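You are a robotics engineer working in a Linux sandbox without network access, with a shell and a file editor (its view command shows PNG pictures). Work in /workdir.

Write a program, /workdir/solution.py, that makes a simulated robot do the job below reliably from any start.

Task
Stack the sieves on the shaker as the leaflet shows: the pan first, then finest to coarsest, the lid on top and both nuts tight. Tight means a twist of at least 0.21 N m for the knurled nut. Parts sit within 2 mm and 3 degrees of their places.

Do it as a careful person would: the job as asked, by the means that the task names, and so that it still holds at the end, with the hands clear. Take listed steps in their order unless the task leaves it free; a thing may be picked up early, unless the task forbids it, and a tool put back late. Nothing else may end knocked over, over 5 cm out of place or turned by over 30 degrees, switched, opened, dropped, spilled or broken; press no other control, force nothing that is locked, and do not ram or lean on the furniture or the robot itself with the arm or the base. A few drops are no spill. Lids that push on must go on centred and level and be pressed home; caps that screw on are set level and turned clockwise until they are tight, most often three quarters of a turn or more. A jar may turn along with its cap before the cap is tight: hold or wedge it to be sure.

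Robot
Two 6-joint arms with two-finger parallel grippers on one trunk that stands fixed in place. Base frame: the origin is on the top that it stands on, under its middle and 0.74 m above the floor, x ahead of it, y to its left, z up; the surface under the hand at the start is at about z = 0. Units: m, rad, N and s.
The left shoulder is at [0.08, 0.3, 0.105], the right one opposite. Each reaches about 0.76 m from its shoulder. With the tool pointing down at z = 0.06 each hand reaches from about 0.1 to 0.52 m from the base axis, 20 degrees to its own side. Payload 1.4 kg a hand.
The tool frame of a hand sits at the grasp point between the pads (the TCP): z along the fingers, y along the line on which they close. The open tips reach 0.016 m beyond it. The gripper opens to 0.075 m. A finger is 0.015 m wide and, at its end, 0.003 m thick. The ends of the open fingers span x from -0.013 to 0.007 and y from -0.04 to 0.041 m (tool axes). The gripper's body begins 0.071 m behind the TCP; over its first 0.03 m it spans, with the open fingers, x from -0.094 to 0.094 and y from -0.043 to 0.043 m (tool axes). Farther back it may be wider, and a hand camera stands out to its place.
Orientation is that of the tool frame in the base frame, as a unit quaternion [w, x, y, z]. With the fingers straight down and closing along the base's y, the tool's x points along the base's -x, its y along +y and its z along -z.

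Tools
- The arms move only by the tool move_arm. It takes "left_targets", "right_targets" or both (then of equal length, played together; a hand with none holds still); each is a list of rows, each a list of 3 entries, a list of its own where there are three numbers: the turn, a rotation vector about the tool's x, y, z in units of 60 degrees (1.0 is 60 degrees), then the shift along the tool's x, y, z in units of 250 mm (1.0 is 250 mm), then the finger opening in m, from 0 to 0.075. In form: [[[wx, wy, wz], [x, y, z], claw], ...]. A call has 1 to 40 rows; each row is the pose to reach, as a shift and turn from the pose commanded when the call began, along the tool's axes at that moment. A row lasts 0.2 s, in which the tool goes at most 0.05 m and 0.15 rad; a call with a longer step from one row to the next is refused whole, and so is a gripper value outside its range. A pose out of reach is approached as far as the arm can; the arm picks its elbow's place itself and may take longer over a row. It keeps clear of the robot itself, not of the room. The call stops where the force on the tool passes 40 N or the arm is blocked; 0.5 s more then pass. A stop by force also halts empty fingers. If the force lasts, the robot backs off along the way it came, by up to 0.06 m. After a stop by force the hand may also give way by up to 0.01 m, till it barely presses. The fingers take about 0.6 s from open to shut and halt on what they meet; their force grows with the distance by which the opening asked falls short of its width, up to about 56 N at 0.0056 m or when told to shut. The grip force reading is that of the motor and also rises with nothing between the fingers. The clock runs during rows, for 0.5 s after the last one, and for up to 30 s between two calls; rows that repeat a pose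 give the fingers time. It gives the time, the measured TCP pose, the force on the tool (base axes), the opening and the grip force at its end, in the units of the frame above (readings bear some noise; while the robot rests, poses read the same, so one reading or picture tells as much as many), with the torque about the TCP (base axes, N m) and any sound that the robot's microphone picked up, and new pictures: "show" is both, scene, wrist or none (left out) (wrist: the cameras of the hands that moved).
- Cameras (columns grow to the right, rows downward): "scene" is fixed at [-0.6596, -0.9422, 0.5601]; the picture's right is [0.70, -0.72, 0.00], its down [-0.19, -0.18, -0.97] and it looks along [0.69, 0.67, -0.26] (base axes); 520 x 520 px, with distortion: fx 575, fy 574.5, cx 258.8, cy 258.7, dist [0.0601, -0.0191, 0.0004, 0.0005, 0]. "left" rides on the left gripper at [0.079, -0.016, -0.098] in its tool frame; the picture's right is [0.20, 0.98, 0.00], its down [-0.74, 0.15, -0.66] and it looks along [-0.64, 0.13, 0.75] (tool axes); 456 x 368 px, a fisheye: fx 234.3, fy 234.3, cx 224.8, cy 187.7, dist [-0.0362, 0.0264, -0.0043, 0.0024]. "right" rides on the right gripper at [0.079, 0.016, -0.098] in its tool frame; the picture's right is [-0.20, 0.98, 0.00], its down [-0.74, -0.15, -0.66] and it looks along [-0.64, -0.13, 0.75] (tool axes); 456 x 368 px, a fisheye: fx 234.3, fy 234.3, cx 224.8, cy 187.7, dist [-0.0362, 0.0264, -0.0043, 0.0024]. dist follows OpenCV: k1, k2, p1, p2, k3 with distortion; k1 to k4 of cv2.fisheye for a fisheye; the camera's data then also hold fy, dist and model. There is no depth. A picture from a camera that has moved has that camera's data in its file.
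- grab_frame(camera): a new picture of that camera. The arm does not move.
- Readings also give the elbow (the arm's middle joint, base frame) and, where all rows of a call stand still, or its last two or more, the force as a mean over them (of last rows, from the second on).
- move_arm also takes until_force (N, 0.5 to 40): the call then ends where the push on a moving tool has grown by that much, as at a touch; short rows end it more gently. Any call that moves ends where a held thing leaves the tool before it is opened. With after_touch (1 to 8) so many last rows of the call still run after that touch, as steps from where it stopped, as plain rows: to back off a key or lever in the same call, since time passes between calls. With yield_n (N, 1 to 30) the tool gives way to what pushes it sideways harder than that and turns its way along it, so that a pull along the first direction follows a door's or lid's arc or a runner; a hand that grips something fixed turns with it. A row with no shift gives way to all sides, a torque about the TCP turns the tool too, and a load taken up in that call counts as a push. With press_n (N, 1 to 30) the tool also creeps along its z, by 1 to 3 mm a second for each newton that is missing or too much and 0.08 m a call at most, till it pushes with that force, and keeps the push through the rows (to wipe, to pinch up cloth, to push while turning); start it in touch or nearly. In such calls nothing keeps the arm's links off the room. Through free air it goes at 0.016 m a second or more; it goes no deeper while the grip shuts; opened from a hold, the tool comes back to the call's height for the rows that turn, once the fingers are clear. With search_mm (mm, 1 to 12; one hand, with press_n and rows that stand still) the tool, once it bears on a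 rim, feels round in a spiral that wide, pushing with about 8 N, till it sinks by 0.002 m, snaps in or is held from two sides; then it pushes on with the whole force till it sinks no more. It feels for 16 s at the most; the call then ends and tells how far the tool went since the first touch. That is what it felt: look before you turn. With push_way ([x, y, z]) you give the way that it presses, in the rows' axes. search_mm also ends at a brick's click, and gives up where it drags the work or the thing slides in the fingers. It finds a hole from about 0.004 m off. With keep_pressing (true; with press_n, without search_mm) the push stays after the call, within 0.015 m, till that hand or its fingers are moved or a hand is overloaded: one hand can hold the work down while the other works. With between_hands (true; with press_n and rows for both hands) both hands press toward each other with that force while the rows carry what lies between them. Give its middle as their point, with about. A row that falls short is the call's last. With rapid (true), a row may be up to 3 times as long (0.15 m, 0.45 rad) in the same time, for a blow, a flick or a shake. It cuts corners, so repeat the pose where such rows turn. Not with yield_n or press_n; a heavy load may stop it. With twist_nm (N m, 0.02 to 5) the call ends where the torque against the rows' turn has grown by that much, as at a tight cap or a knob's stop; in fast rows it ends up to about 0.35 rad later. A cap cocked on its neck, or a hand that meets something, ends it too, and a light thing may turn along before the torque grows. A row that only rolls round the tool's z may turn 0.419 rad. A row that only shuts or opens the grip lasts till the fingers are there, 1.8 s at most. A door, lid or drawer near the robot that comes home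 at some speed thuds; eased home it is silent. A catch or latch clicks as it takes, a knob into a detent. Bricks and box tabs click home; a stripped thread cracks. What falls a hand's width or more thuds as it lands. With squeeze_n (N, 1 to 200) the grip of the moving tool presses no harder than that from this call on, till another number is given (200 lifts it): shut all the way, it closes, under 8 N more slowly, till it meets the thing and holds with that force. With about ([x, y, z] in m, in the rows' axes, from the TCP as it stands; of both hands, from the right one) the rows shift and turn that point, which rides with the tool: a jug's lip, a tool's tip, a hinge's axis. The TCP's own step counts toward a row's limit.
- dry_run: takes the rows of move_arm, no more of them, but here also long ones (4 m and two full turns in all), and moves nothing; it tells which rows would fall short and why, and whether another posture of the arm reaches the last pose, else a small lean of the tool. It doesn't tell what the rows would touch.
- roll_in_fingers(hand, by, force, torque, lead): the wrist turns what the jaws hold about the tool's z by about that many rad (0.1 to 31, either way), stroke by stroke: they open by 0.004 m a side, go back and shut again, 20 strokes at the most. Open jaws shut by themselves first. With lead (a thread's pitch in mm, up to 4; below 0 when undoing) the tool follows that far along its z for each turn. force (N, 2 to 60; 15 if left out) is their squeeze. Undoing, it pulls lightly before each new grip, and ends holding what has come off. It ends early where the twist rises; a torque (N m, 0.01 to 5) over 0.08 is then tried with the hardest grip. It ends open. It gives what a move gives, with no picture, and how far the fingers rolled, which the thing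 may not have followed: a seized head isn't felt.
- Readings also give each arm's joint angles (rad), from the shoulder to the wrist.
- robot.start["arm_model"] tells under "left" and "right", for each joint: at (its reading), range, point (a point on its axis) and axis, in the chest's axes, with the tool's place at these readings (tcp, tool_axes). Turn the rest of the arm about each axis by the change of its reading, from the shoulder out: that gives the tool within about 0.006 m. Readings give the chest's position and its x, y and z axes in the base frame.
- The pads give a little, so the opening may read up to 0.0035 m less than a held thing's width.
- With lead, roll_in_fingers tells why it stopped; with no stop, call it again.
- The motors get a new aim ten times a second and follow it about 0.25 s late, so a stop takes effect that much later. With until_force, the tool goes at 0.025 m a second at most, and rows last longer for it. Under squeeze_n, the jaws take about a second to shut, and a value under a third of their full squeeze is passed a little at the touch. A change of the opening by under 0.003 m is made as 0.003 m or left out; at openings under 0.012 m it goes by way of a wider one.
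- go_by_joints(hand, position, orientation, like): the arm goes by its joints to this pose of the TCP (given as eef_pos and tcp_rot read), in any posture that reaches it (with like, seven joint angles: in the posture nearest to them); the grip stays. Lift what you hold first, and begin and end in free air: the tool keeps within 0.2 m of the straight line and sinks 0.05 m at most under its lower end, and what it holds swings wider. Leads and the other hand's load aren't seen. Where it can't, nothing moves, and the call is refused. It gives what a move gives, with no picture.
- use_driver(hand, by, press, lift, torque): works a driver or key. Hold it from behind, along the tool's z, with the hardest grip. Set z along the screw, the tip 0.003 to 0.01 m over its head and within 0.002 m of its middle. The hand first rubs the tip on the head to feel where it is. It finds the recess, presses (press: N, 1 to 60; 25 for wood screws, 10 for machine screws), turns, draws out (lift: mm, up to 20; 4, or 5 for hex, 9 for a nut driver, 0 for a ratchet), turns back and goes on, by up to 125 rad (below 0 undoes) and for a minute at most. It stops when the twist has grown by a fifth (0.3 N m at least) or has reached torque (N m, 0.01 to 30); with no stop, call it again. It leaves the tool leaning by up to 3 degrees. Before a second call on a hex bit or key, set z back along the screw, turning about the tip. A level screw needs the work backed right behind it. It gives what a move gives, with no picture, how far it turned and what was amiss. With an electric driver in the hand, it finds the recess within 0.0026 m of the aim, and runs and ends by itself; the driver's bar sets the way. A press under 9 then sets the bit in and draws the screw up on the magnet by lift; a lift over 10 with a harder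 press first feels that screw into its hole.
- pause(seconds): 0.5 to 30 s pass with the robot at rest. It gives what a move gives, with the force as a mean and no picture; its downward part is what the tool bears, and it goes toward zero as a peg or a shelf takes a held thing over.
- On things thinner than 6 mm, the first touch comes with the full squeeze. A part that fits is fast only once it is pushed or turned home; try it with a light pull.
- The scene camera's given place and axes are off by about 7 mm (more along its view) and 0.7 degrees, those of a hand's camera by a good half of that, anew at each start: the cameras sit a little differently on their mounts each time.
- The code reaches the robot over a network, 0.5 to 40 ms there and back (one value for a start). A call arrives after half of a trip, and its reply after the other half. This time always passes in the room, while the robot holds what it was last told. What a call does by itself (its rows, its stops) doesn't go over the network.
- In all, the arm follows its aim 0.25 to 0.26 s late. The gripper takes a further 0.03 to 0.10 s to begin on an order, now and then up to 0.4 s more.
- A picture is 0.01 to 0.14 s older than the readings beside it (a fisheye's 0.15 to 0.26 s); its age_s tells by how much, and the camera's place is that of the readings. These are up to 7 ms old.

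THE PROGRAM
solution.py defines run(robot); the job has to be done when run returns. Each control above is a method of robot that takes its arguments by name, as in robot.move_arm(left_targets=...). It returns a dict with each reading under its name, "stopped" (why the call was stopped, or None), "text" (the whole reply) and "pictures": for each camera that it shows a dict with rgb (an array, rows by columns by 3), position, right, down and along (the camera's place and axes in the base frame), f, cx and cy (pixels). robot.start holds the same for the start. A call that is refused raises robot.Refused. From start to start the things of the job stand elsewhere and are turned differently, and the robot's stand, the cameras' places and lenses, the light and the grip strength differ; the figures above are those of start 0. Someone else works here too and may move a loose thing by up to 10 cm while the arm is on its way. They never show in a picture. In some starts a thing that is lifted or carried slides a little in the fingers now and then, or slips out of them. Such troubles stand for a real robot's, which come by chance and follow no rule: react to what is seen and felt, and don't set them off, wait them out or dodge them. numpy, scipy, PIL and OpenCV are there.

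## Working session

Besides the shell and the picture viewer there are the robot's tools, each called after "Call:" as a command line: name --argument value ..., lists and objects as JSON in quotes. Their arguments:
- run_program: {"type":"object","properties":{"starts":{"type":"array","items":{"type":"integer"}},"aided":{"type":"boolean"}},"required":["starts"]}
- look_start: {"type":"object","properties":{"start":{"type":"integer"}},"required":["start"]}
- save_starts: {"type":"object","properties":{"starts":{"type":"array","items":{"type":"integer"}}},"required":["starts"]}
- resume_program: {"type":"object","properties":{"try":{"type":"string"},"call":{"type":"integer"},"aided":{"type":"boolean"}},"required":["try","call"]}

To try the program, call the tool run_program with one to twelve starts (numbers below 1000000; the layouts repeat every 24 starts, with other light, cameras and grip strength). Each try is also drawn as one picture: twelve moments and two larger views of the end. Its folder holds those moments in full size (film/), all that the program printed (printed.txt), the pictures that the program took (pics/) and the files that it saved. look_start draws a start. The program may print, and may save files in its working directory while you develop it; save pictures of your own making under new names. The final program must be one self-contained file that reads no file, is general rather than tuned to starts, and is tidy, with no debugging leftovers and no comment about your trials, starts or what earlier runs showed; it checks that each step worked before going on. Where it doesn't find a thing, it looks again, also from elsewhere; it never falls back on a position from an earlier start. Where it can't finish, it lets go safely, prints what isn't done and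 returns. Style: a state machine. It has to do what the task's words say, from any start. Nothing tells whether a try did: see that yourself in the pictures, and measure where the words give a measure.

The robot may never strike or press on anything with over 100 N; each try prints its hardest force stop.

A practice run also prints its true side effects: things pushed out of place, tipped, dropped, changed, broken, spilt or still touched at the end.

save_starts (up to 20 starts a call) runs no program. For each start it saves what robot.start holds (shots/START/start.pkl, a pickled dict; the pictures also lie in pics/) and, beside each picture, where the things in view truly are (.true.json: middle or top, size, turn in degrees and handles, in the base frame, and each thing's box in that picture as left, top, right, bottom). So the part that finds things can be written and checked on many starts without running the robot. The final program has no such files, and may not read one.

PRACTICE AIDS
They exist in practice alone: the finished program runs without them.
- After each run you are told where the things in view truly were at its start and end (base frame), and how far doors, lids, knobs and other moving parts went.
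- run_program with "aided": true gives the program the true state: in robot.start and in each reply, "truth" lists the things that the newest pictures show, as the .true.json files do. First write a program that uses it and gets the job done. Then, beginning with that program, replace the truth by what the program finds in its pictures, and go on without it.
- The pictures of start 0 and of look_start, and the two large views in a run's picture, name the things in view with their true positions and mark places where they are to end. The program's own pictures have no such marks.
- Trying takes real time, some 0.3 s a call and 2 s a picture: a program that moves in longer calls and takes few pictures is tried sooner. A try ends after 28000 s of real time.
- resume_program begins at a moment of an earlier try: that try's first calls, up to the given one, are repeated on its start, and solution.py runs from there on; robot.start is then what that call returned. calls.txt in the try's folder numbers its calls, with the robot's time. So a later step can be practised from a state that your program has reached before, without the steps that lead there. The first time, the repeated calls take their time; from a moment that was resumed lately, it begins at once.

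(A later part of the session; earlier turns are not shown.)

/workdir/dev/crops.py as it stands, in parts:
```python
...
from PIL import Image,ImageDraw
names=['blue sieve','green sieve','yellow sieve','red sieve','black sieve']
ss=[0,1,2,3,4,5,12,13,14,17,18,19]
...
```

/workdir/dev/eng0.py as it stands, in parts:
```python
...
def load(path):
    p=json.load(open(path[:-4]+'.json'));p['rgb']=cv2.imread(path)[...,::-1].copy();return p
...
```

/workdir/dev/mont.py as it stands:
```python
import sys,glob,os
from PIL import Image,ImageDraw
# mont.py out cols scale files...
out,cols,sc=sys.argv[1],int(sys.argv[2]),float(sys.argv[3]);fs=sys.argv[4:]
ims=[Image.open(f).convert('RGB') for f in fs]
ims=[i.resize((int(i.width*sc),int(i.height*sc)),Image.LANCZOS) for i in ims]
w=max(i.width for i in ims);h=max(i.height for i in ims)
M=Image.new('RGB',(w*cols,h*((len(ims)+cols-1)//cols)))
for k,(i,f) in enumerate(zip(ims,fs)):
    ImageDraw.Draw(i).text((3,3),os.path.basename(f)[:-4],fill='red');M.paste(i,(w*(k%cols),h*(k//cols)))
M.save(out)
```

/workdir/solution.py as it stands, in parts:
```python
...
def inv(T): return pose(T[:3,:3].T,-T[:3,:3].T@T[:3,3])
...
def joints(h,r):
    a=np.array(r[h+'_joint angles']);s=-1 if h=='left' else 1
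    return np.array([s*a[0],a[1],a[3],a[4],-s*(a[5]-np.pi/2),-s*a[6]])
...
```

View /workdir/view/scenes2.png

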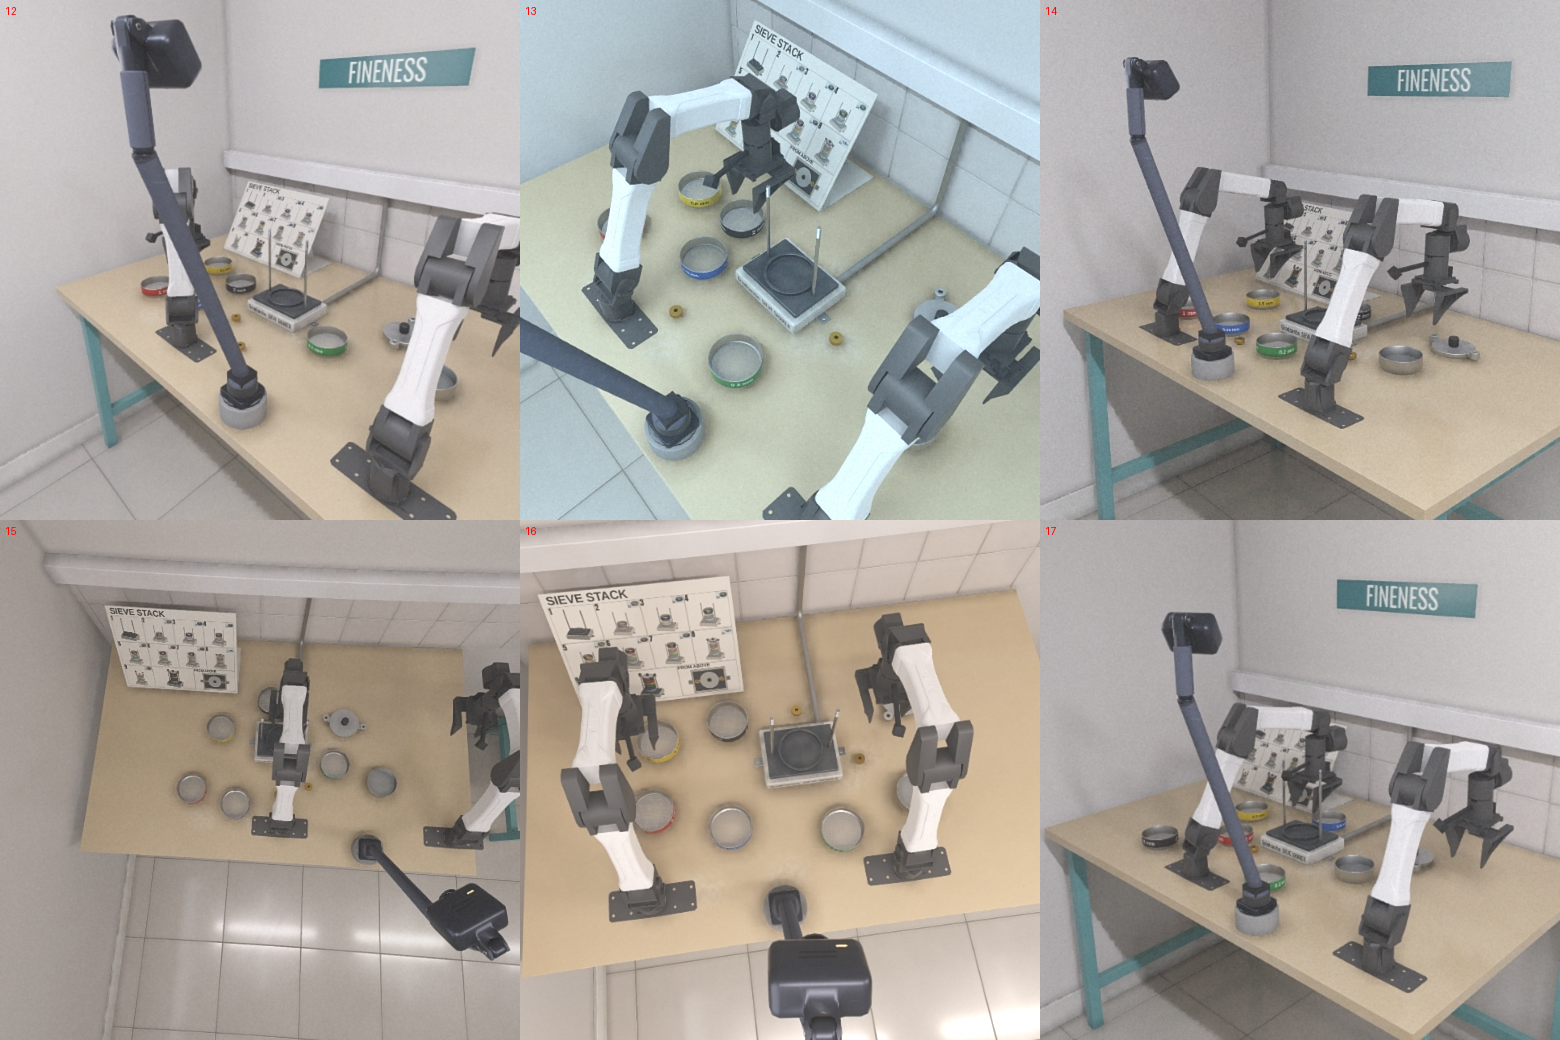

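```bash
cd /workdir
ls -l --time-style=full-iso runs/013_start*/solution.py runs/013_start*/film.png | cut -c30-; mkdir -p dev/src; cat > dev/src/10_geometry.py <<'E'
"""Stack the test sieves on their shaker, put the lid on and tighten both nuts.

The hand cameras fit edge models of the things; one Kalman filter keeps their
poses together with the errors of both arms. A state machine (class Job) finds,
takes, carries and seats one part after the other and checks every step.
"""
import itertools

import cv2
import numpy as np
from scipy.sparse.csgraph import dijkstra
from scipy.spatial.transform import Rotation

# ------------------------------------------------------------------ the things (m)

RINGS = ['pan', 'blue sieve', 'green sieve', 'yellow sieve', 'red sieve', 'black sieve']
NUTS = ['first nut', 'second nut']
PARTS = RINGS + ['lid'] + NUTS

RING_R, RING_BORE, RING_H, RING_SKIRT = 0.052, 0.0497, 0.034, 0.008
LID_R, LID_TOP, KNOB_R, KNOB_TOP, BUSH_R, BUSH_TOP = 0.054, 0.014, 0.012, 0.038, 0.012, 0.022
NUT_R, NUT_COLLAR, NUT_H = 0.0135, 0.005, 0.015
PLATE_X, PLATE_Y, PLATE_FOOT, PLATE_TOP = 0.060, 0.0835, 0.034, 0.046
SEAT_BORE, SEAT_R, SEAT_TOP = 0.050, 0.056, 0.054
ROD_Y, ROD_R, ROD_TOP = 0.070, 0.0038, 0.249
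THREAD_START = 0.2345  # height of a nut's underside where the thread takes it

# ------------------------------------------------------------------ poses

X, Y, Z = 0, 1, 2
UP = np.array([0.0, 0.0, 1.0])


def turn(axis, angle):
    """Rotation(s) about a coordinate axis as 4x4 matrices."""
    angle = np.asarray(angle, float)
    i, j = (axis + 1) % 3, (axis + 2) % 3
    pose = np.tile(np.eye(4), angle.shape + (1, 1))
    pose[..., i, i] = pose[..., j, j] = np.cos(angle)
    pose[..., j, i] = np.sin(angle)
    pose[..., i, j] = -np.sin(angle)
    return pose


def shift(offset):
    offset = np.asarray(offset, float)
    pose = np.tile(np.eye(4), offset.shape[:-1] + (1, 1))
    pose[..., :3, 3] = offset
    return pose


def rise(height):
    return shift(UP * height)


def inverse(pose):
    return np.linalg.inv(pose)


def carry(pose, points):
    """Points (n, 3) as seen from the parent frame of the pose(s)."""
    return np.asarray(points, float) @ pose[..., :3, :3].swapaxes(-1, -2) + pose[..., None, :3, 3]


def upright(six):
    """Pose(s) from x, y, z, the lean about x and y, and the yaw."""
    six = np.asarray(six, float)
    return shift(six[..., :3]) @ turn(X, six[..., 3]) @ turn(Y, six[..., 4]) @ turn(Z, six[..., 5])


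def six_of(pose):
    return np.r_[pose[:3, 3], Rotation.from_matrix(pose[:3, :3]).as_euler('XYZ')]


def nudge(pose, step):
    """The pose shifted by step[:3] and turned about its own origin by step[3:], in parent axes."""
    moved = shift(pose[:3, 3] + step[:3])
    moved[:3, :3] = Rotation.from_rotvec(step[3:]).as_matrix() @ pose[:3, :3]
    return moved


def step_between(start, end):
    """The step(s) for which nudge(start, step) is end."""
    spin = Rotation.from_matrix(end[..., :3, :3] @ start[..., :3, :3].swapaxes(-1, -2))
    return np.concatenate([end[..., :3, 3] - start[..., :3, 3], spin.as_rotvec()], -1)


def blend(start, end, count):
    step = step_between(start, end)
    return np.array([nudge(start, step * k / count) for k in range(count + 1)])


def lean_of(pose):
    return np.arccos(np.clip(pose[2, 2], -1, 1))


def yaw_of(pose):
    return np.arctan2(pose[1, 0], pose[0, 0])


def wrap(angle, period=2 * np.pi):
    return (angle + period / 2) % period - period / 2


def grid(*axes):
    return np.stack(np.meshgrid(*axes, indexing='ij'), -1).reshape(-1, len(axes))


def length(vectors):
    return np.linalg.norm(vectors, axis=-1)


# ------------------------------------------------------------------ the arms

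SIDES = {'left': 1, 'right': -1}
DOWN = np.diag([-1.0, 1.0, -1.0, 1.0])
UPPER_ARM, FOREARM, WRIST_DROP, SHOULDER_OUT = 0.264, (0.245, 0.060), 0.074, 0.02
WRIST_IN_TOOL = np.array([-0.044, 0.0, -0.1663])
JOINT_LOW = np.array([-2.58, -1.535, 0.035, -1.535, -1.535, -2.059])
JOINT_HIGH = np.array([2.58, 2.059, 3.054, 1.535, 1.535, 2.059])


def arm_base(side):
    return np.array([0.06, 0.3 * SIDES[side], 0.105])


def bearing(side, point):
    """Direction of a point from the arm's base."""
    base = arm_base(side)
    return np.arctan2(point[..., 1] - base[1], point[..., 0] - base[0])


def camera_mount(side):
    sign = SIDES[side]
    return shift([0.0785, -0.016 * sign, -0.0984]) @ turn(Z, 2.9383 * sign) @ turn(Y, 0.7163) @ turn(Z, -np.pi / 2)


def link_frames(side, q):
    """Frames of the upper arm, forearm, wrist link and tool at joint angles q."""
    upper = shift(arm_base(side)) @ turn(Z, q[..., 0]) @ shift([SHOULDER_OUT, 0, 0]) @ turn(Y, q[..., 1])
    fore = upper @ rise(UPPER_ARM) @ turn(Y, q[..., 2] - np.pi / 2)
    wrist = fore @ shift([FOREARM[0], 0, FOREARM[1]]) @ turn(Y, q[..., 3] - np.pi / 2)
    tool = wrist @ rise(-WRIST_DROP) @ turn(X, q[..., 4]) @ turn(Z, q[..., 5]) @ DOWN @ shift(-WRIST_IN_TOOL)
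    return upper, fore, wrist, tool


def forward(side, q):
    return link_frames(side, q)[-1]


def backward(side, tool):
    """Joint angles for tool pose(s); NaN where the arm is too short."""
    centre = carry(tool, [WRIST_IN_TOOL])[..., 0, :] - arm_base(side)
    swing = np.arctan2(centre[..., 1], centre[..., 0])
    hand = turn(Z, -swing) @ tool @ DOWN
    pitch = np.arctan2(hand[..., 0, 2], hand[..., 2, 2])
    out = length(centre[..., :2]) - SHOULDER_OUT + WRIST_DROP * np.sin(pitch)
    high = centre[..., 2] + WRIST_DROP * np.cos(pitch)
    fore = np.hypot(*FOREARM)
    cosine = (out ** 2 + high ** 2 - UPPER_ARM ** 2 - fore ** 2) / (2 * UPPER_ARM * fore)
    bend = np.arccos(np.where(np.abs(cosine) <= 1, cosine, np.nan))
    shoulder = np.arctan2(out, high) - np.arctan2(fore * np.sin(bend), UPPER_ARM + fore * cosine)
    elbow = bend + np.arctan2(FOREARM[1], FOREARM[0])
    return np.stack([swing, shoulder, elbow, pitch + np.pi - shoulder - elbow,
                     np.arcsin(np.clip(-hand[..., 1, 2], -1, 1)),
                     np.arctan2(hand[..., 1, 0], hand[..., 1, 1])], -1)


def joint_room(q):
    """How far the joints are from their limits; a stretched elbow counts as a limit."""
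    room = np.minimum(q - JOINT_LOW, JOINT_HIGH - q).min(-1)
    return np.nan_to_num(np.minimum(room, (q[..., 2] - 0.45) / 2), nan=-1.0)


def stance_pose(stance):
    """Tool pose(s) from x, y, z, the heading and the tilt of the fingers out of the vertical."""
    stance = np.asarray(stance, float)
    return shift(stance[..., :3]) @ turn(Z, stance[..., 3]) @ turn(Y, -stance[..., 4]) @ DOWN


def stance_of(tool):
    heading = np.arctan2(-tool[0, 1], tool[1, 1])
    ahead = tool[0, 2] * np.cos(heading) + tool[1, 2] * np.sin(heading)
    return np.r_[tool[:3, 3], heading, np.arctan2(ahead, -tool[2, 2])]


E
cat > dev/src/40_space.py <<'E'
# ------------------------------------------------------------------ keeping clear

FINGER_BALLS = np.array(  # x, y from the pad, z, radius
    [(x, 0.001, 0.012, 0.004) for x in (-0.009, 0.003)]
    + [(x, 0.002, 0.001, 0.006) for x in (-0.013, 0.002)]
    + [(x, 0.004, -0.014, 0.008) for x in (-0.022, -0.011, 0.001)]
    + [(x, 0.008, -0.032, 0.011) for x in (-0.040, -0.021, -0.002)]
    + [(x, 0.012, -0.055, 0.014) for x in (-0.070, -0.048, -0.026, -0.005)])
BODY_BALLS = np.array(
    [(x, y, -0.081, 0.017) for x in (-0.078, -0.054, -0.030, -0.006) for y in (-0.028, 0, 0.028)]
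    + [(-0.044, 0, z, 0.04) for z in (-0.11, -0.14, -0.17)]
    + [(x, 0, -0.105 - (0.08 - x) * 0.3, 0.012) for x in (0.01, 0.03, 0.05)])
LINK_BALLS = (np.array([(0, 0, z, 0.04) for z in np.linspace(0.05, UPPER_ARM, 5)]),
              np.array([(x, 0, FOREARM[1], 0.037) for x in np.linspace(0, FOREARM[0], 6)]),
              np.array([(0, 0, -0.037, 0.04)]))


def hand_balls(side, opening):
    finger = FINGER_BALLS + [0, opening / 2, 0, 0]
    camera = [*camera_mount(side)[:3, 3] + [0.002, 0, -0.003], 0.019]
    return np.vstack([finger, finger * [1, -1, 1, 1], BODY_BALLS, camera])


def part_balls(name):
    if name in NUTS:
        return np.array([[0, 0, 0.009, 0.014]])
    angles = np.arange(24) * np.pi / 12
    levels = (0.008,) if name == 'lid' else (0.008, 0.026)
    balls = [(0.045 * np.cos(a), 0.045 * np.sin(a), z, 0.008) for a in angles for z in levels]
    if name == 'lid':
        balls += [(x, 0, 0.014, 0.013) for x in (-ROD_Y, ROD_Y)]
    return np.array(balls)


def solids(name):
    """Upright cylinders (x, y, radius, bottom, top) that make up a thing, in its own frame."""
    if name in RINGS:
        return [(0, 0, RING_R, 0, RING_H)]
    if name in NUTS:
        return [(0, 0, NUT_R, 0, NUT_H)]
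    if name == 'lid':
        return ([(0, 0, LID_R, 0.005, LID_TOP), (0, 0, KNOB_R, LID_TOP, KNOB_TOP)]
                + [(x, 0, BUSH_R, 0.008, BUSH_TOP) for x in (-ROD_Y, ROD_Y)])
    return [(0, 0, SEAT_R, 0, SEAT_TOP)] + [(0, y, ROD_R, 0, ROD_TOP) for y in (-ROD_Y, ROD_Y)]


class Space:
    """What one arm has to keep clear of, given the poses of the things and the other arm's joints."""

    def __init__(self, world, side, poses):
        self.world, self.side = world, side
        self.shaker = poses.get('shaker')
        self.posts = [(-0.01, 0, 0.07, 0, 1.0)] + [(*arm_base(s)[:2], 0.055, 0, 0.14) for s in SIDES]
        for name, pose in poses.items():
            for x, y, radius, bottom, top in solids(name):
                foot = carry(pose, [(x, y, 0)])[0]
                slant = radius * np.sin(lean_of(pose))
                self.posts.append((foot[0], foot[1], radius, foot[2] + bottom - slant, foot[2] + top + slant))
        other = 'left' if side == 'right' else 'right'
        frames = link_frames(other, world.joints[other])
        sets = LINK_BALLS + (np.array([(-0.02, 0, -0.03, 0.06), (-0.02, 0, -0.11, 0.08), (0.08, 0, -0.1, 0.03)]),)
        self.other = np.vstack([np.c_[carry(f, b[:, :3]), b[:, 3] + 0.02] for f, b in zip(frames, sets)])
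        # Nothing is known of the room beyond the parts, so the arm stays inside a fence round them.
        places = np.array([pose[:2, 3] for pose in poses.values()] + [(0.5, 0.0)])
        self.fence_x = places[:, 0].max() + 0.075
        self.fence_y = 0.5 if self.shaker is None else max(self.shaker[1, 3] + 0.65, 0.45)

    def gap(self, centres, radii, table=True):
        """Least clearance of balls (..., n, 3) from the surroundings."""
        x, y, z = np.moveaxis(centres.astype(np.float32), -1, 0)
        near = np.minimum(self.fence_y - y, (self.fence_x + 0.35 * z - x) * 0.94)
        if table:
            near = np.minimum(near, z)
        for px, py, radius, bottom, top in self.posts:
            aside, above = np.hypot(x - px, y - py) - radius, np.maximum(z - top, bottom - z)
            inside = np.minimum(np.maximum(aside, above), 0)
            near = np.minimum(near, np.hypot(np.maximum(aside, 0), np.maximum(above, 0)) + inside)
        if self.shaker is not None:
            local = carry(inverse(self.shaker), centres)
            for half_x, half_y, top in ((PLATE_X, PLATE_Y, PLATE_TOP), (0.069, 0.096, 0.03)):
                out = np.stack([np.abs(local[..., 0]) - half_x, np.abs(local[..., 1]) - half_y, z - top], -1)
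                near = np.minimum(near, length(np.maximum(out, 0)) + np.minimum(out.max(-1), 0))
        for bx, by, bz, radius in self.other:
            near = np.minimum(near, np.sqrt((x - bx) ** 2 + (y - by) ** 2 + (z - bz) ** 2) - radius)
        return (near - radii).min(-1)

    def clearance(self, tools, opening, load=None, table=True):
        """Least clearance at each tool pose; -1 where the arm cannot take it. load is (name, pose in the tool)."""
        q = self.world.joints_for(self.side, tools)
        able = joint_room(q) > 0.04
        result = np.full(len(tools), -1.0)
        if not able.any():
            return result
        balls = hand_balls(self.side, opening)
        if load is not None:
            held = part_balls(load[0])
            balls = np.vstack([balls, np.c_[carry(load[1], held[:, :3]), held[:, 3]]])
        hand = carry(tools[able], balls[:, :3])
        links = [carry(f, b[:, :3]) for f, b in zip(link_frames(self.side, q[able]), LINK_BALLS)]
        own = (length(hand[:, :, None] - links[0][:, None]) - balls[:, 3, None]).min((1, 2)) - 0.05
        radii = np.concatenate([balls[:, 3], LINK_BALLS[1][:, 3], LINK_BALLS[2][:, 3]])
        result[able] = np.minimum(own, self.gap(np.concatenate([hand] + links[1:], 1), radii, table))
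        return result

    def route(self, start, goal, opening, load=None):
        """Stances on a short way from start to goal with as much clearance as can be had, or None."""
        rng = np.random.default_rng(0)
        scale = np.array([1, 1, 1, 0.12, 0.15])
        ends = np.array([start, goal])
        ends_free = self.clearance(stance_pose(ends), opening, load)

        def spare(stances, margin):
            allowed = (ends_free.clip(0) - 0.002 + 0.2 * length((stances[:, None] - ends) * scale)).min(1)
            free = self.clearance(stance_pose(stances), opening, load)
            close = length((stances - start) * scale) < 0.03
            return free - np.where(close & (ends_free[0] < 0), ends_free[0] - 0.002, np.minimum(margin, allowed))

        def between(a, b):
            return np.linspace(a, b, int(length((b - a) * scale) / 0.008) + 2)

        for margin, count, spread in ((0.025, 150, 0.05), (0.022, 500, 0.10), (0.012, 700, 0.12)):
            if spare(between(start, goal), margin).min() >= 0:
                return ends
            stances = start + rng.uniform(-0.05, 1.05, (4 * count, 1)).clip(0, 1) * (goal - start)
            stances[:, :3] += rng.normal(0, spread, (4 * count, 3)) * rng.uniform(0.2, 1, (4 * count, 1))
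            stances[:, 3] += rng.normal(0, 4 * spread, 4 * count)
            stances[:, 4] += rng.normal(0.05, (0.5 if load else 2) * spread, 4 * count)
            nodes = np.vstack([ends, stances[spare(stances, margin) >= 0][:count]])
            cost = length((nodes[:, None] - nodes) * scale)
            cost += 0.01 + 1.5 * cost ** 2
            checked = set()
            for _ in range(count):
                total, before = dijkstra(cost, indices=0, return_predecessors=True)
                if not np.isfinite(total[1]):
                    break
                chain = [1]
                while chain[-1] != 0:
                    chain.append(before[chain[-1]])
                blocked = False
                for a, b in set(zip(chain, chain[1:])) - checked:
                    if spare(between(nodes[a], nodes[b]), margin).min() < 0:
                        cost[a, b] = cost[b, a] = np.inf
                        blocked = True
                    checked.add((a, b))
                if not blocked:
                    return nodes[chain[::-1]]
        return None


E
```

```text
85 1970-01-01 00:00:00.000000000 +0000 runs/013_start0/film.png
22 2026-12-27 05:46:50.981176906 +0000 runs/013_start0/solution.py
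31 1970-01-01 00:00:00.000000000 +0000 runs/013_start5/film.png
22 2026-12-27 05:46:49.617293943 +0000 runs/013_start5/solution.py
95 1970-01-01 00:00:00.000000000 +0000 runs/013_start9/film.png
22 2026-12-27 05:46:50.245814610 +0000 runs/013_start9/solution.py
```

```bash
cd /workdir; cat > dev/src/20_world.py <<'E'
# ------------------------------------------------------------------ what is known

WANDER = np.radians([0.2, 0.2, 0.25, 0.3, 0.3, 0.3])  # the share of the joint errors that changes with posture
ON_TABLE = (0.0003, 0.003, 0.003)  # spread of the height and the two leans of a thing that stands on the table


class World:
    """Kalman filter over the errors of the arms and cameras and the poses of the things."""

    def __init__(self, joints):
        spreads = {}
        for side in SIDES:
            spreads[side, 'zero'] = np.radians([1.0, 1.0, 1.2, 2.5, 2.0, 2.5])
            spreads[side, 'wander'] = WANDER
            spreads[side, 'base'] = [0.006, 0.006, 0.002]
            spreads[side, 'mount'] = [0.004] * 3 + [0.008] * 3
        for name in PARTS + ['shaker']:
            spreads[name] = [0.0] * 6
        ends = np.cumsum([len(s) for s in spreads.values()])
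        self.slot = {key: slice(end - len(s), end) for (key, s), end in zip(spreads.items(), ends)}
        self.mean = np.zeros(ends[-1])
        self.cov = np.diag(np.concatenate(list(spreads.values())) ** 2)
        self.joints = dict(joints)
        self.known = set()
        self.holder = {}  # name: (side, frame in the tool in which its pose is kept)

    def part(self, key, state=None):
        return (self.mean if state is None else state)[..., self.slot[key]]

    def joint_error(self, side, state=None):
        return self.part((side, 'zero'), state) + self.part((side, 'wander'), state)

    def tool(self, side, state=None):
        return shift(self.part((side, 'base'), state)) @ forward(side, self.joints[side] + self.joint_error(side, state))

    def joints_for(self, side, tools):
        """The readings at which the tool truly is at these poses."""
        return backward(side, shift(-self.part((side, 'base'))) @ tools) - self.joint_error(side)

    def mount(self, side, state=None):
        return camera_mount(side) @ upright(self.part((side, 'mount'), state))

    def camera(self, side, state=None):
        return self.tool(side, state) @ self.mount(side, state)

    def pose(self, name, state=None):
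        pose = upright(self.part(name, state))
        if name in self.holder:
            side, frame = self.holder[name]
            return self.tool(side, state) @ frame @ pose
        return pose

    def in_tool(self, name):
        return self.holder[name][1] @ upright(self.part(name))

    def standing(self, but=()):
        return {name: self.pose(name) for name in sorted(self.known) if name not in self.holder and name not in but}

    def linearise(self, pose_at):
        """A pose that depends on the state, and its derivative by the state."""
        poses = pose_at(self.mean + 1e-6 * np.eye(len(self.mean) + 1, len(self.mean), -1))
        return poses[0], step_between(poses[0], poses[1:]).T / 1e-6

    def expect(self, pose_at):
        pose, slope = self.linearise(pose_at)
        return pose, slope @ self.cov @ slope.T

    def observe(self, pose_at, measured, weight):
        """Take in a measured pose with the information matrix weight."""
        prior = self.mean.copy()
        for _ in range(3):
            pose, slope = self.linearise(pose_at)
            gain = self.cov @ slope.T @ np.linalg.solve(np.eye(6) + weight @ slope @ self.cov @ slope.T, weight)
            self.mean = prior + gain @ (step_between(pose, measured) + slope @ (self.mean - prior))
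        self.cov -= gain @ slope @ self.cov
        self.cov = (self.cov + self.cov.T) / 2

    def arm_moved(self, side, joints):
        distance = length(joints - self.joints[side])
        self.joints[side] = joints
        if distance > 0.003:
            keep, slot = np.exp(-0.04 - distance / 0.8), self.slot[side, 'wander']
            self.mean[slot] *= keep
            self.cov[slot] *= keep
            self.cov[:, slot] *= keep
            self.loosen((side, 'wander'), WANDER * np.sqrt(1 - keep ** 2))

    def loosen(self, key, spread):
        self.cov[self.slot[key], self.slot[key]] += np.diag(np.square(spread))

    def put(self, name, pose, spread):
        """Start afresh on a thing that stands at this pose."""
        slot = self.slot[name]
        self.holder.pop(name, None)
        self.known.add(name)
        self.mean[slot] = six_of(pose)
        self.cov[slot] = self.cov[:, slot] = 0
        self.loosen(name, spread)

    def derive(self, name, pose_at, spread, holder=None):
        """Set a thing's pose (in its holder's frame) to a function of the state."""
        slot = self.slot[name]
        pose, slope = self.linearise(pose_at)
        change = np.eye(len(self.mean))
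        change[slot] = slope
        self.cov = change @ self.cov @ change.T
        self.mean[slot] = six_of(pose)
        self.loosen(name, spread)
        self.known.add(name)
        self.holder.pop(name, None)
        if holder:
            self.holder[name] = holder

    def attach(self, name, side, spread):
        frame = inverse(self.tool(side)) @ shift(self.pose(name)[:3, 3])
        self.derive(name, lambda s: inverse(self.tool(side, s) @ frame) @ self.pose(name, s), spread, (side, frame))

    def forget(self, name):
        self.holder.pop(name, None)
        self.known.discard(name)


E
cat > dev/src/50_arm.py <<'E'
# ------------------------------------------------------------------ moving a soft arm

STICK = np.radians([0.45, 0.85, 1.1, 0.95, 0.65, 0.6])  # how far a joint trails its command through friction
SHAKE = STICK * [1, 1, -1, 1, -1, 1]  # the same, with signs that keep the hand nearly still


class Setback(Exception):
    """A step did not go as planned; the state machine decides how to go on."""


def read_joints(reply, side):
    angles, sign = reply[side + '_joint angles'], SIDES[side]
    return np.array([-sign * angles[0], angles[1], angles[3], angles[4], sign * (angles[5] - np.pi / 2), sign * angles[6]])


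def read_pose(reply, side):
    pose = shift(reply[side + '_eef_pos'])
    pose[:3, :3] = Rotation.from_quat(np.roll(reply[side + '_tcp_rot'], -1)).as_matrix()
    return pose


class Arm:
    """Moves one arm to true tool poses, making up for the friction and the sag of its joints."""

    def __init__(self, robot, world, side):
        self.robot, self.world, self.side = robot, world, side
        self.reply = robot.start
        self.opening = 0.075
        self.squeeze = 200
        self.sag = np.radians([0, 0, 0.4, 0, 0, 0])
        self.command = None  # joint angles that the motors aim at

    @property
    def joints(self):
        return self.world.joints[self.side]

    @property
    def tool(self):
        return self.world.tool(self.side)

    @property
    def gap(self):
        return self.reply[self.side + '_finger_gap']

    def take_in(self, reply):
        self.reply = reply
        for side in SIDES:
            self.world.arm_moved(side, read_joints(reply, side))

    def anchor(self):
        """Make the motors aim at where the arm is."""
        pose = forward(self.side, self.joints)
        self.command = self.joints
        self.take_in(self.robot.go_by_joints(
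            hand=self.side, position=pose[:3, 3].tolist(), like=list(self.reply[self.side + '_joint angles']),
            orientation=np.roll(Rotation.from_matrix(pose[:3, :3]).as_quat(), 1).tolist()))

    def play(self, commands, **options):
        """Send joint commands, one for each row; returns why the arm stopped, or None."""
        if not np.isfinite(commands).all():
            raise Setback('a pose is out of reach')
        steps = [self.command]
        for command in np.clip(commands, JOINT_LOW + 0.003, JOINT_HIGH - 0.003):
            step = step_between(forward(self.side, steps[-1]), forward(self.side, command))
            count = int(max(length(step[:3]) / 0.046, length(step[3:]) / 0.14)) + 1
            steps.extend(np.linspace(steps[-1], command, count + 1)[1:])
        for first in range(1, len(steps), 40):
            chunk = np.array(steps[first:first + 40])
            moves = inverse(forward(self.side, self.command)) @ forward(self.side, chunk)
            rows = [[(step[3:] / (np.pi / 3)).tolist(), (step[:3] / 0.25).tolist(), float(self.opening)]
                    for step in step_between(np.eye(4), moves)]
            self.take_in(self.robot.move_arm(**{self.side + '_targets': rows}, squeeze_n=self.squeeze, **options))
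            self.command = chunk[-1]
            if self.reply['stopped']:
                self.command = backward(self.side, read_pose(self.reply, self.side))
                return self.reply['stopped']
        return None

    def grip(self, opening, squeeze=200):
        self.opening, self.squeeze = opening, squeeze
        self.play([self.command])

    def follow(self, tools, speed=0.15, rest=2, **options):
        """Pass through closely spaced tool poses, leading each joint by its friction."""
        path = np.vstack([self.joints, self.world.joints_for(self.side, tools)[1:]])
        if not np.isfinite(path).all():
            raise Setback('a pose is out of reach')
        poses = forward(self.side, path)
        steps = step_between(poses[:-1], poses[1:])
        way = np.r_[0, np.cumsum(np.maximum(length(steps[:, :3]), 0.25 * length(steps[:, 3:])) + 1e-9)]
        pace = np.minimum(1, 0.4 * np.arange(1, int(way[-1] / (0.2 * speed)) + 4))
        pace = np.minimum(pace, pace[::-1])
        marks = np.cumsum(pace) / pace.sum() * way[-1]
        lead, last, commands = np.clip((self.command + self.sag - self.joints) / STICK, -1, 1), self.joints, []
        for q in np.stack([np.interp(marks, way, column) for column in path.T], 1):
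            lead, last = np.clip(lead + 4 * (q - last) / STICK, -1, 1), q
            commands.append(q + 0.9 * lead * STICK - self.sag)
        return self.play(commands + commands[-1:] * rest, **options)

    def move(self, tool, speed=0.08, **options):
        """Go straight to a tool pose through free air."""
        if self.follow(blend(self.tool, tool, 12), speed, **options):
            raise Setback('the arm was stopped')
        self.check(tool)

    def travel(self, stances, speed=0.15):
        legs = [np.linspace(a, b, 20) for a, b in zip(stances, stances[1:])]
        if self.follow(stance_pose(np.vstack(legs)), speed):
            raise Setback('the arm was stopped')
        self.check(stance_pose(stances[-1]))

    def check(self, tool):
        miss = step_between(self.tool, tool)
        if length(miss[:3]) > 0.03 or length(miss[3:]) > 0.15:
            self.anchor()
            raise Setback('the arm did not get where it was sent')

    def ease(self, tools, swings=7, force=1.55):
        """Creep through tool poses, shaking the joints free of their friction, and let the shake die away."""
        path = self.world.joints_for(self.side, np.reshape(tools, (-1, 4, 4)))
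        sizes = np.r_[np.full(len(path) - 1, 1.2), np.linspace(force if len(path) == 1 else 1.25, 0.65, swings)]
        centres = np.vstack([path] + [path[-1]] * (swings - 1)) - self.sag
        commands = centres + (sizes * (-1) ** np.arange(len(sizes)))[:, None] * SHAKE
        if self.play(np.vstack([np.repeat(commands, 2, 0), centres[-1], centres[-1]])):
            raise Setback('the arm was stopped')
        return self.joints - path[-1]

    def settle(self, tool, within=0.001, tries=3):
        """Come to rest at a pose in free air, and learn how the joints sag there."""
        for _ in range(tries):
            self.sag = np.clip(self.sag + 0.8 * self.ease(tool), -0.06, 0.06)
            miss = step_between(self.tool, tool)
            if length(miss[:2]) < within and abs(miss[2]) < 2 * within:
                break


E
cat > dev/make.sh <<'E'
#!/bin/sh
# make.sh [extra files]: concatenate the modules into solution.py
cd /workdir; cat dev/src/*.py "$@" > solution.py; python -m py_compile solution.py && wc -l solution.py
E
chmod +x dev/make.sh
cat > dev/x14.py <<'E'
np.set_printoptions(precision=4,suppress=True,linewidth=200)
import pickle
def run(robot):
    w=World({s:read_joints(robot.start,s) for s in SIDES});A={s:Arm(robot,w,s) for s in SIDES};log=[]
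    w.mean[w.slot['left','zero']]=np.radians([0,-.48,.75,-3,-.68,2.45]);w.mean[w.slot['right','zero']]=np.radians([.6,-.3,.5,-2,.4,1.2])
    w.mean[w.slot['left','base']]=[-.011,.0038,0];w.mean[w.slot['right','base']]=[-.005,0,0]
    key={n:n for n in RINGS};key['pan']='sieve pan';key['lid']='clamp lid'
    def tr(r,n): return ([t for t in r['truth'] if t['name']==key[n]]+[None])[0]
    for n in key:
        t=tr(robot.start,n);w.put(n,upright([*t['centre'][:2],0,0,0,np.radians(t['yaw'])]),[0]*6)
    w.put('shaker',shift([.3677,.0099,0]),[0]*6);S=np.array([.3677,.0099,0])
    def snap(a,n,tag):
        r=robot.grab_frame(camera=a.side);t=tr(r,n);log.append((tag,n,a.side,a.joints.copy(),a.gap,r['pictures'][a.side],r['truth']));return t
    def go(a,pose,load=None,op=None):
        st=Space(w,a.side,w.standing()).route(stance_of(a.tool),stance_of(pose),a.opening,load);a.travel(st);return len(st)
    def park(a):
        az=.8*SIDES[a.side];go(a,stance_pose([*(arm_base(a.side)[:2]+.2*np.array([np.cos(az),np.sin(az)])),.16,az,.1]))
    for a in A.values(): a.anchor()
    for a in A.values(): park(a)
    top=.046
    for n,side,off in (('pan','right',(0,0)),('blue sieve','left',(0,0)),('green sieve','right',(.002,0)),('yellow sieve','left',(0,.002)),('red sieve','left',(-.003,0)),('black sieve','left',(.003,.003))):
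        a=A[side];s=-SIDES[side];tilt=.62;P=w.pose(n)
        G=lambda c,ps:shift(c)@turn(Z,ps)@stance_pose([0,s*.051,.0345,0,tilt])
        sp=Space(w,side,w.standing([n]));pss=bearing(side,P[:3,3])+np.linspace(-.8,.8,17)
        cl=[min(sp.clearance(np.array([rise(z)@G(P[:3,3],p) for z in (0,.03,.07)]),.03,table=False).min(),.03)-.003*abs(p-pss[8]) for p in pss];g=G(P[:3,3],pss[np.argmax(cl)])
        a.opening=.03;go(a,rise(.06)@g);a.move(rise(.025)@g);a.settle(rise(.025)@g,tries=1);a.ease(blend(a.tool,g,5),4);a.grip(0.);w.attach(n,side,[0]*6)
        a.move(rise(.07)@g);load=(n,w.in_tool(n));t=snap(a,n,'lift');print(n,a.gap,t['centre'],t['tilt'],w.pose(n)[:3,3],a.reply[side+'_wrist_force'])
        ps=s*1.15;aim=S+[*off,top+.012+.008]
        go(a,G(aim+[-.09,0,.012],ps),load);snap(a,n,'front');a.move(G(aim+[0,0,.012],ps),.05);want=aim+[0,0,.017];a.move(G(aim,ps))
        for i in range(2):
            a.settle(G(aim,ps));t=snap(a,n,'above');print('  above',t['centre'],t['tilt'],step_between(G(aim,ps),a.tool)[:3],np.degrees(a.sag).round(1));aim=aim+want-t['centre']+step_between(G(aim,ps),a.tool)[:3]
        a.settle(G(aim,ps))
        for k in range(3):
            a.ease(blend(G(aim,ps),G(aim-[0,0,.011],ps),4),3);aim-=[0,0,.011];t=tr(a.reply,n);print('  down',t and (t['centre'],t['tilt']),step_between(G(aim,ps),a.tool)[:3],a.reply[side+'_wrist_force'])
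        snap(a,n,'down');a.grip(.018);t=tr(a.reply,n);print('  open',t and (t['centre'],t['tilt']))
        here=a.tool;a.ease(blend(here,rise(.012)@here,3),2);a.move(rise(.035)@here);t=snap(a,n,'left');print('  left',t['centre'],t['tilt'],t['foot_top_z'],a.reply['t'])
        w.put(n,shift([*t['centre'][:2],t['centre'][2]-.017]),[0]*6);top=t['centre'][2]+.017-.008
        a.move(shift([-.07,0,0])@a.tool);snap(a,n,'back');park(a)
        pickle.dump(log,open('log.pkl','wb'))
    pickle.dump((w,{s:(a.command,a.sag,a.opening) for s,a in A.items()}).__repr__(),open('x.pkl','wb'))
E
dev/make.sh dev/x14.py
```

```text
633 solution.py
```

Call:
run_program --starts '[0]' --aided true

```text
start 0: the program crashed; ended at 24 s after 10 calls; force stops 0; side effects: none; picture: runs/014_start0/film.png
truly, at the start (base frame, m): sieve pan middle [0.405, -0.407, 0.017], turned 177.0 degrees; blue sieve middle [0.236, 0.183, 0.017], turned -61.0 degrees; green sieve middle [0.299, -0.246, 0.017], turned -84.0 degrees; yellow sieve middle [0.392, 0.381, 0.017], turned -91.0 degrees; red sieve middle [0.248, 0.393, 0.017], turned -2.0 degrees; black sieve middle [0.432, 0.231, 0.017], turned -131.0 degrees; clamp lid middle [0.486, -0.186, 0.019], turned 100.0 degrees; knurled nut middle [0.3, -0.147, 0.008], turned -75.0 degrees; knurled nut middle [0.25, 0.032, 0.008], turned -48.0 degrees; leaflet middle [0.67, 0.312, 0.133], turned -90.0 degrees
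truly, at the end (base frame, m): sieve pan middle [0.399, -0.409, 0.017], turned -179.0 degrees; blue sieve middle [0.236, 0.183, 0.017], turned -61.0 degrees; green sieve middle [0.299, -0.246, 0.017], turned -84.0 degrees; yellow sieve middle [0.392, 0.381, 0.017], turned -91.0 degrees; red sieve middle [0.248, 0.393, 0.017], turned -2.0 degrees; black sieve middle [0.432, 0.231, 0.017], turned -131.0 degrees; clamp lid middle [0.486, -0.186, 0.019], turned 100.0 degrees; knurled nut middle [0.25, 0.032, 0.008], turned -48.0 degrees
Traceback (most recent call last):
  File "solution.py", line 620, in run
    a.move(rise(.07)@g);load=(n,w.in_tool(n));t=snap(a,n,'lift');print(n,a.gap,t['centre'],t['tilt'],w.pose(n)[:3,3],a.reply[side+'_wrist_force'])
    ~~~~~~^^^^^^^^^^^^^
  File "solution.py", line 560, in move
    raise Setback('the arm was stopped')
<run_path>.Setback: the arm was stopped
```

```bash
cd /workdir; cat runs/014_start0/printed.txt | head -40
```

```text
Traceback (most recent call last):
  File "solution.py", line 620, in run
    a.move(rise(.07)@g);load=(n,w.in_tool(n));t=snap(a,n,'lift');print(n,a.gap,t['centre'],t['tilt'],w.pose(n)[:3,3],a.reply[side+'_wrist_force'])
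    ~~~~~~^^^^^^^^^^^^^
  File "solution.py", line 560, in move
    raise Setback('the arm was stopped')
<run_path>.Setback: the arm was stopped
```

View /workdir/runs/014_start0/film.png

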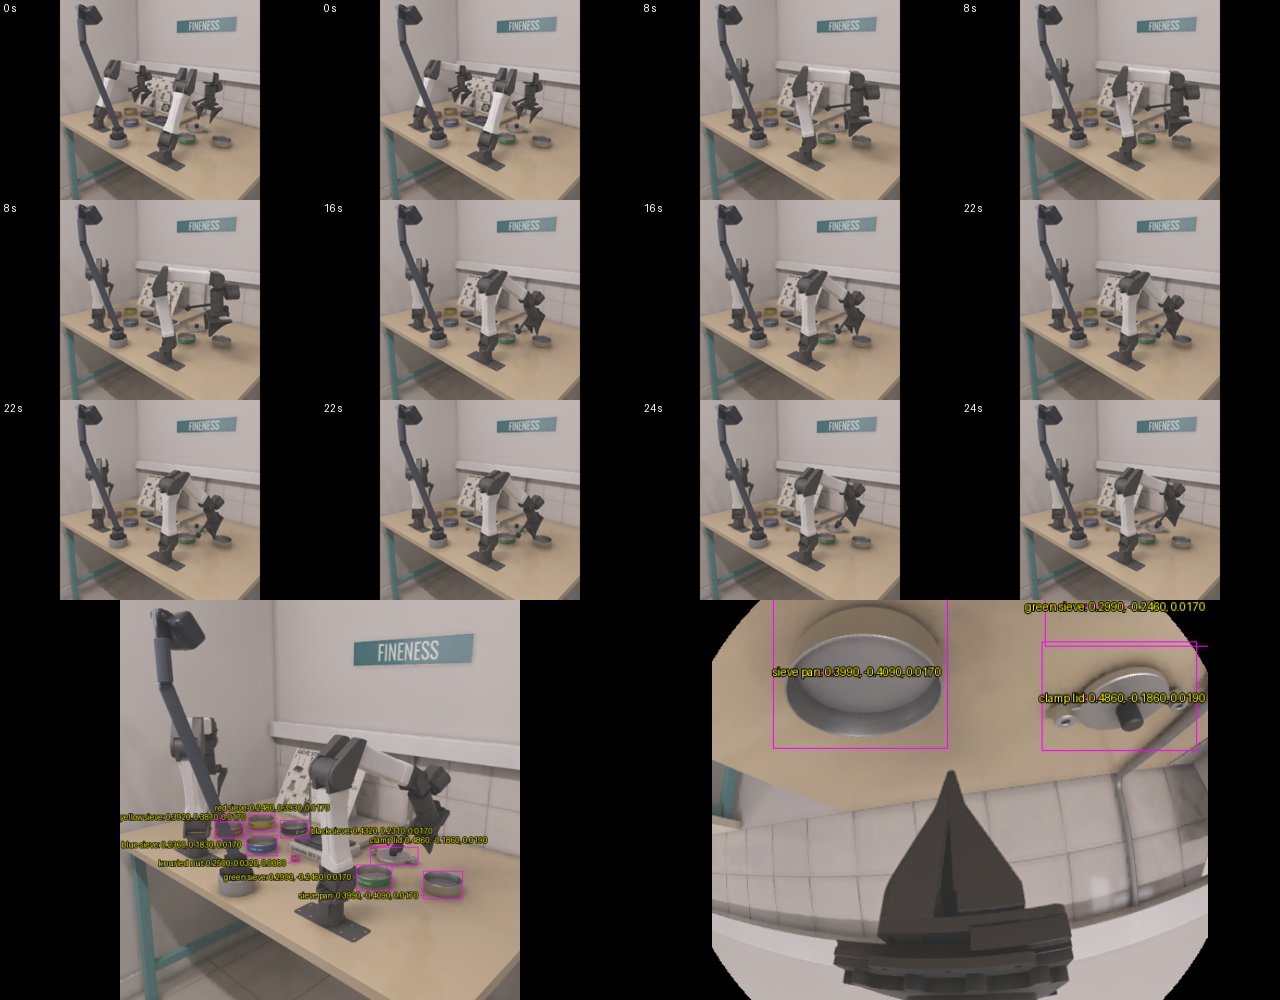

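```bash
cd /workdir; sed -i "s/raise Setback('the arm was stopped')/raise Setback(self.reply['stopped'])/" dev/src/50_arm.py
sed -i "s/a.ease(blend(a.tool,g,5),4);a.grip(0.);/a.ease(blend(a.tool,g,5),4);snap(a,n,'straddle');a.grip(0.);print(a.gap,a.reply[side+'_grasp_force'],a.reply['t'],step_between(g,a.tool),tr(a.reply,n)['centre']);snap(a,n,'shut');/" dev/x14.py; dev/make.sh dev/x14.py
```

```text
633 solution.py
```

Call:
run_program --starts '[0]' --aided true

```text
start 0: the program crashed; ended at 95 s after 43 calls; force stops 0; side effects: none; picture: runs/015_start0/film.png
truly, at the start (base frame, m): sieve pan middle [0.405, -0.407, 0.017], turned 177.0 degrees; blue sieve middle [0.236, 0.183, 0.017], turned -61.0 degrees; green sieve middle [0.299, -0.246, 0.017], turned -84.0 degrees; yellow sieve middle [0.392, 0.381, 0.017], turned -91.0 degrees; red sieve middle [0.248, 0.393, 0.017], turned -2.0 degrees; black sieve middle [0.432, 0.231, 0.017], turned -131.0 degrees; clamp lid middle [0.486, -0.186, 0.019], turned 100.0 degrees; knurled nut middle [0.3, -0.147, 0.008], turned -75.0 degrees; knurled nut middle [0.25, 0.032, 0.008], turned -48.0 degrees; leaflet middle [0.67, 0.312, 0.133], turned -90.0 degrees
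truly, at the end (base frame, m): sieve pan middle [0.368, 0.01, 0.064], turned -113.0 degrees; blue sieve middle [0.236, 0.168, 0.017], turned -69.0 degrees; green sieve middle [0.299, -0.246, 0.017], turned -84.0 degrees; yellow sieve middle [0.392, 0.381, 0.017], turned -91.0 degrees; red sieve middle [0.248, 0.393, 0.017], turned -2.0 degrees; black sieve middle [0.432, 0.231, 0.017], turned -131.0 degrees; clamp lid middle [0.486, -0.186, 0.019], turned 100.0 degrees; knurled nut middle [0.3, -0.147, 0.008], turned -75.0 degrees; knurled nut middle [0.25, 0.032, 0.008], turned -48.0 degrees
0.0026 55.9 21.9 [ 0.0011 -0.0003  0.0018  0.0032 -0.0052 -0.0003] [0.409, -0.41, 0.018]
pan 0.0026 [0.401, -0.408, 0.077] 2 [ 0.397  -0.4042  0.0603] [-0.3, -0.7, -2.8]
  above [0.373, 0.009, 0.074] 2 [-0.0002 -0.0008 -0.0038] [ 0.1  0.9  0.7  1.2  0.1 -0.3]
  above [0.368, 0.012, 0.085] 2 [0.0008 0.0005 0.0019] [-0.   0.8  0.6  1.   0.3 -0.2]
  down ([0.368, 0.01, 0.078], 2) [0.0002 0.001  0.0058] [-0.4, 0.1, -0.9]
  down ([0.368, 0.01, 0.068], 2) [-0.0004  0.0013  0.0069] [-0.8, -0.3, -0.9]
  down ([0.368, 0.01, 0.067], 4) [-0.0004  0.0004  0.015 ] [-2.4, -1.7, 3.2]
  open ([0.368, 0.01, 0.064], 0)
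  left [0.368, 0.01, 0.064] 0 [0.047, 0.081] 70.1
0.0026 55.9 93.0 [-0.0012  0.0014 -0.0019  0.0067  0.008  -0.0017] [0.24, 0.181, 0.018]
Traceback (most recent call last):
  File "solution.py", line 620, in run
    a.move(rise(.07)@g);load=(n,w.in_tool(n));t=snap(a,n,'lift');print(n,a.gap,t['centre'],t['tilt'],w.pose(n)[:3,3],a.reply[side+'_wrist_force'])
    ~~~~~~^^^^^^^^^^^^^
  File "solution.py", line 560, in move
    raise Setback(self.reply['stopped'])
<run_path>.Setback: stopped in row 8 (left hand): the held thing left the tool; the commanded pose is now the measured one
```

```bash
cd /workdir; python dev/mont.py view/a.png 4 0.95 runs/015_start0/pics/0{0[1-9],[1-9]?}_*.png 2>&1 | tail -1; ls runs/015_start0/pics/*.png | wc -l
```

```text
FileNotFoundError: [Errno 2] No such file or directory: 'runs/015_start0/pics/00[1-9]_*.png'
14
```

View /workdir/view/a.png

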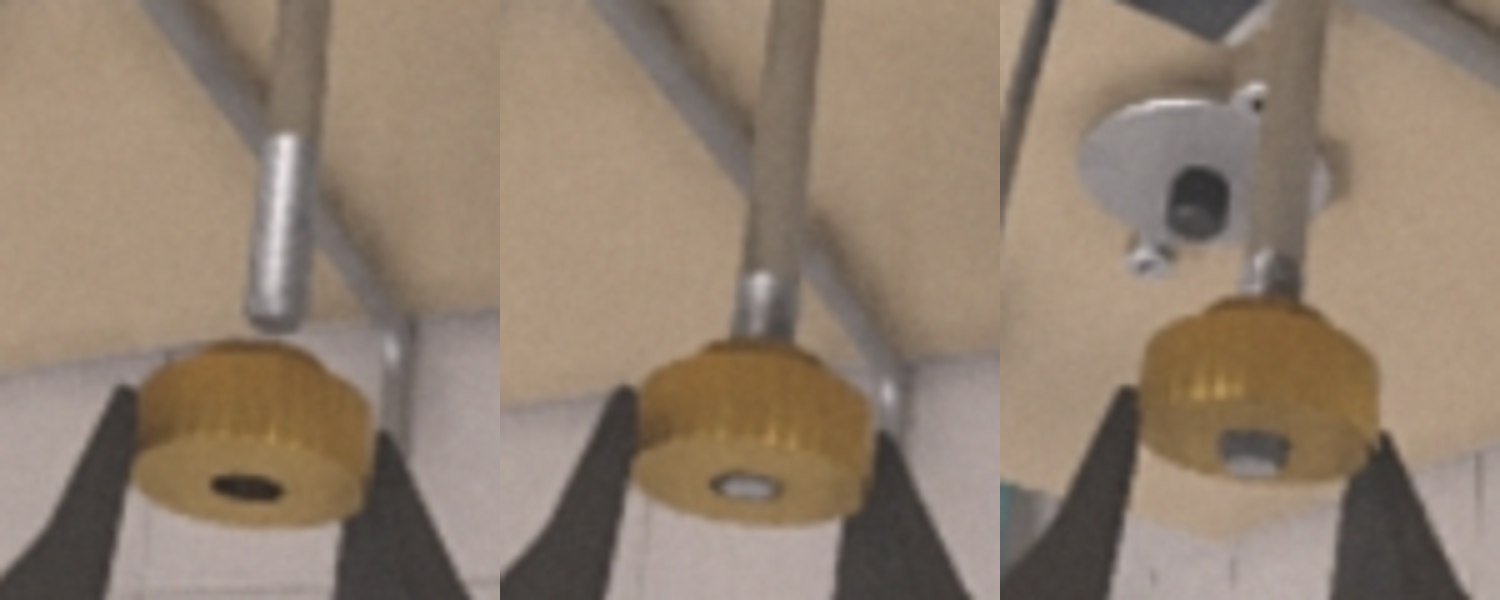

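```bash
cd /workdir; python dev/mont.py view/a.png 4 0.95 $(ls runs/015_start0/pics/*.png | grep -v /000_)
```

```text
(no output)
```

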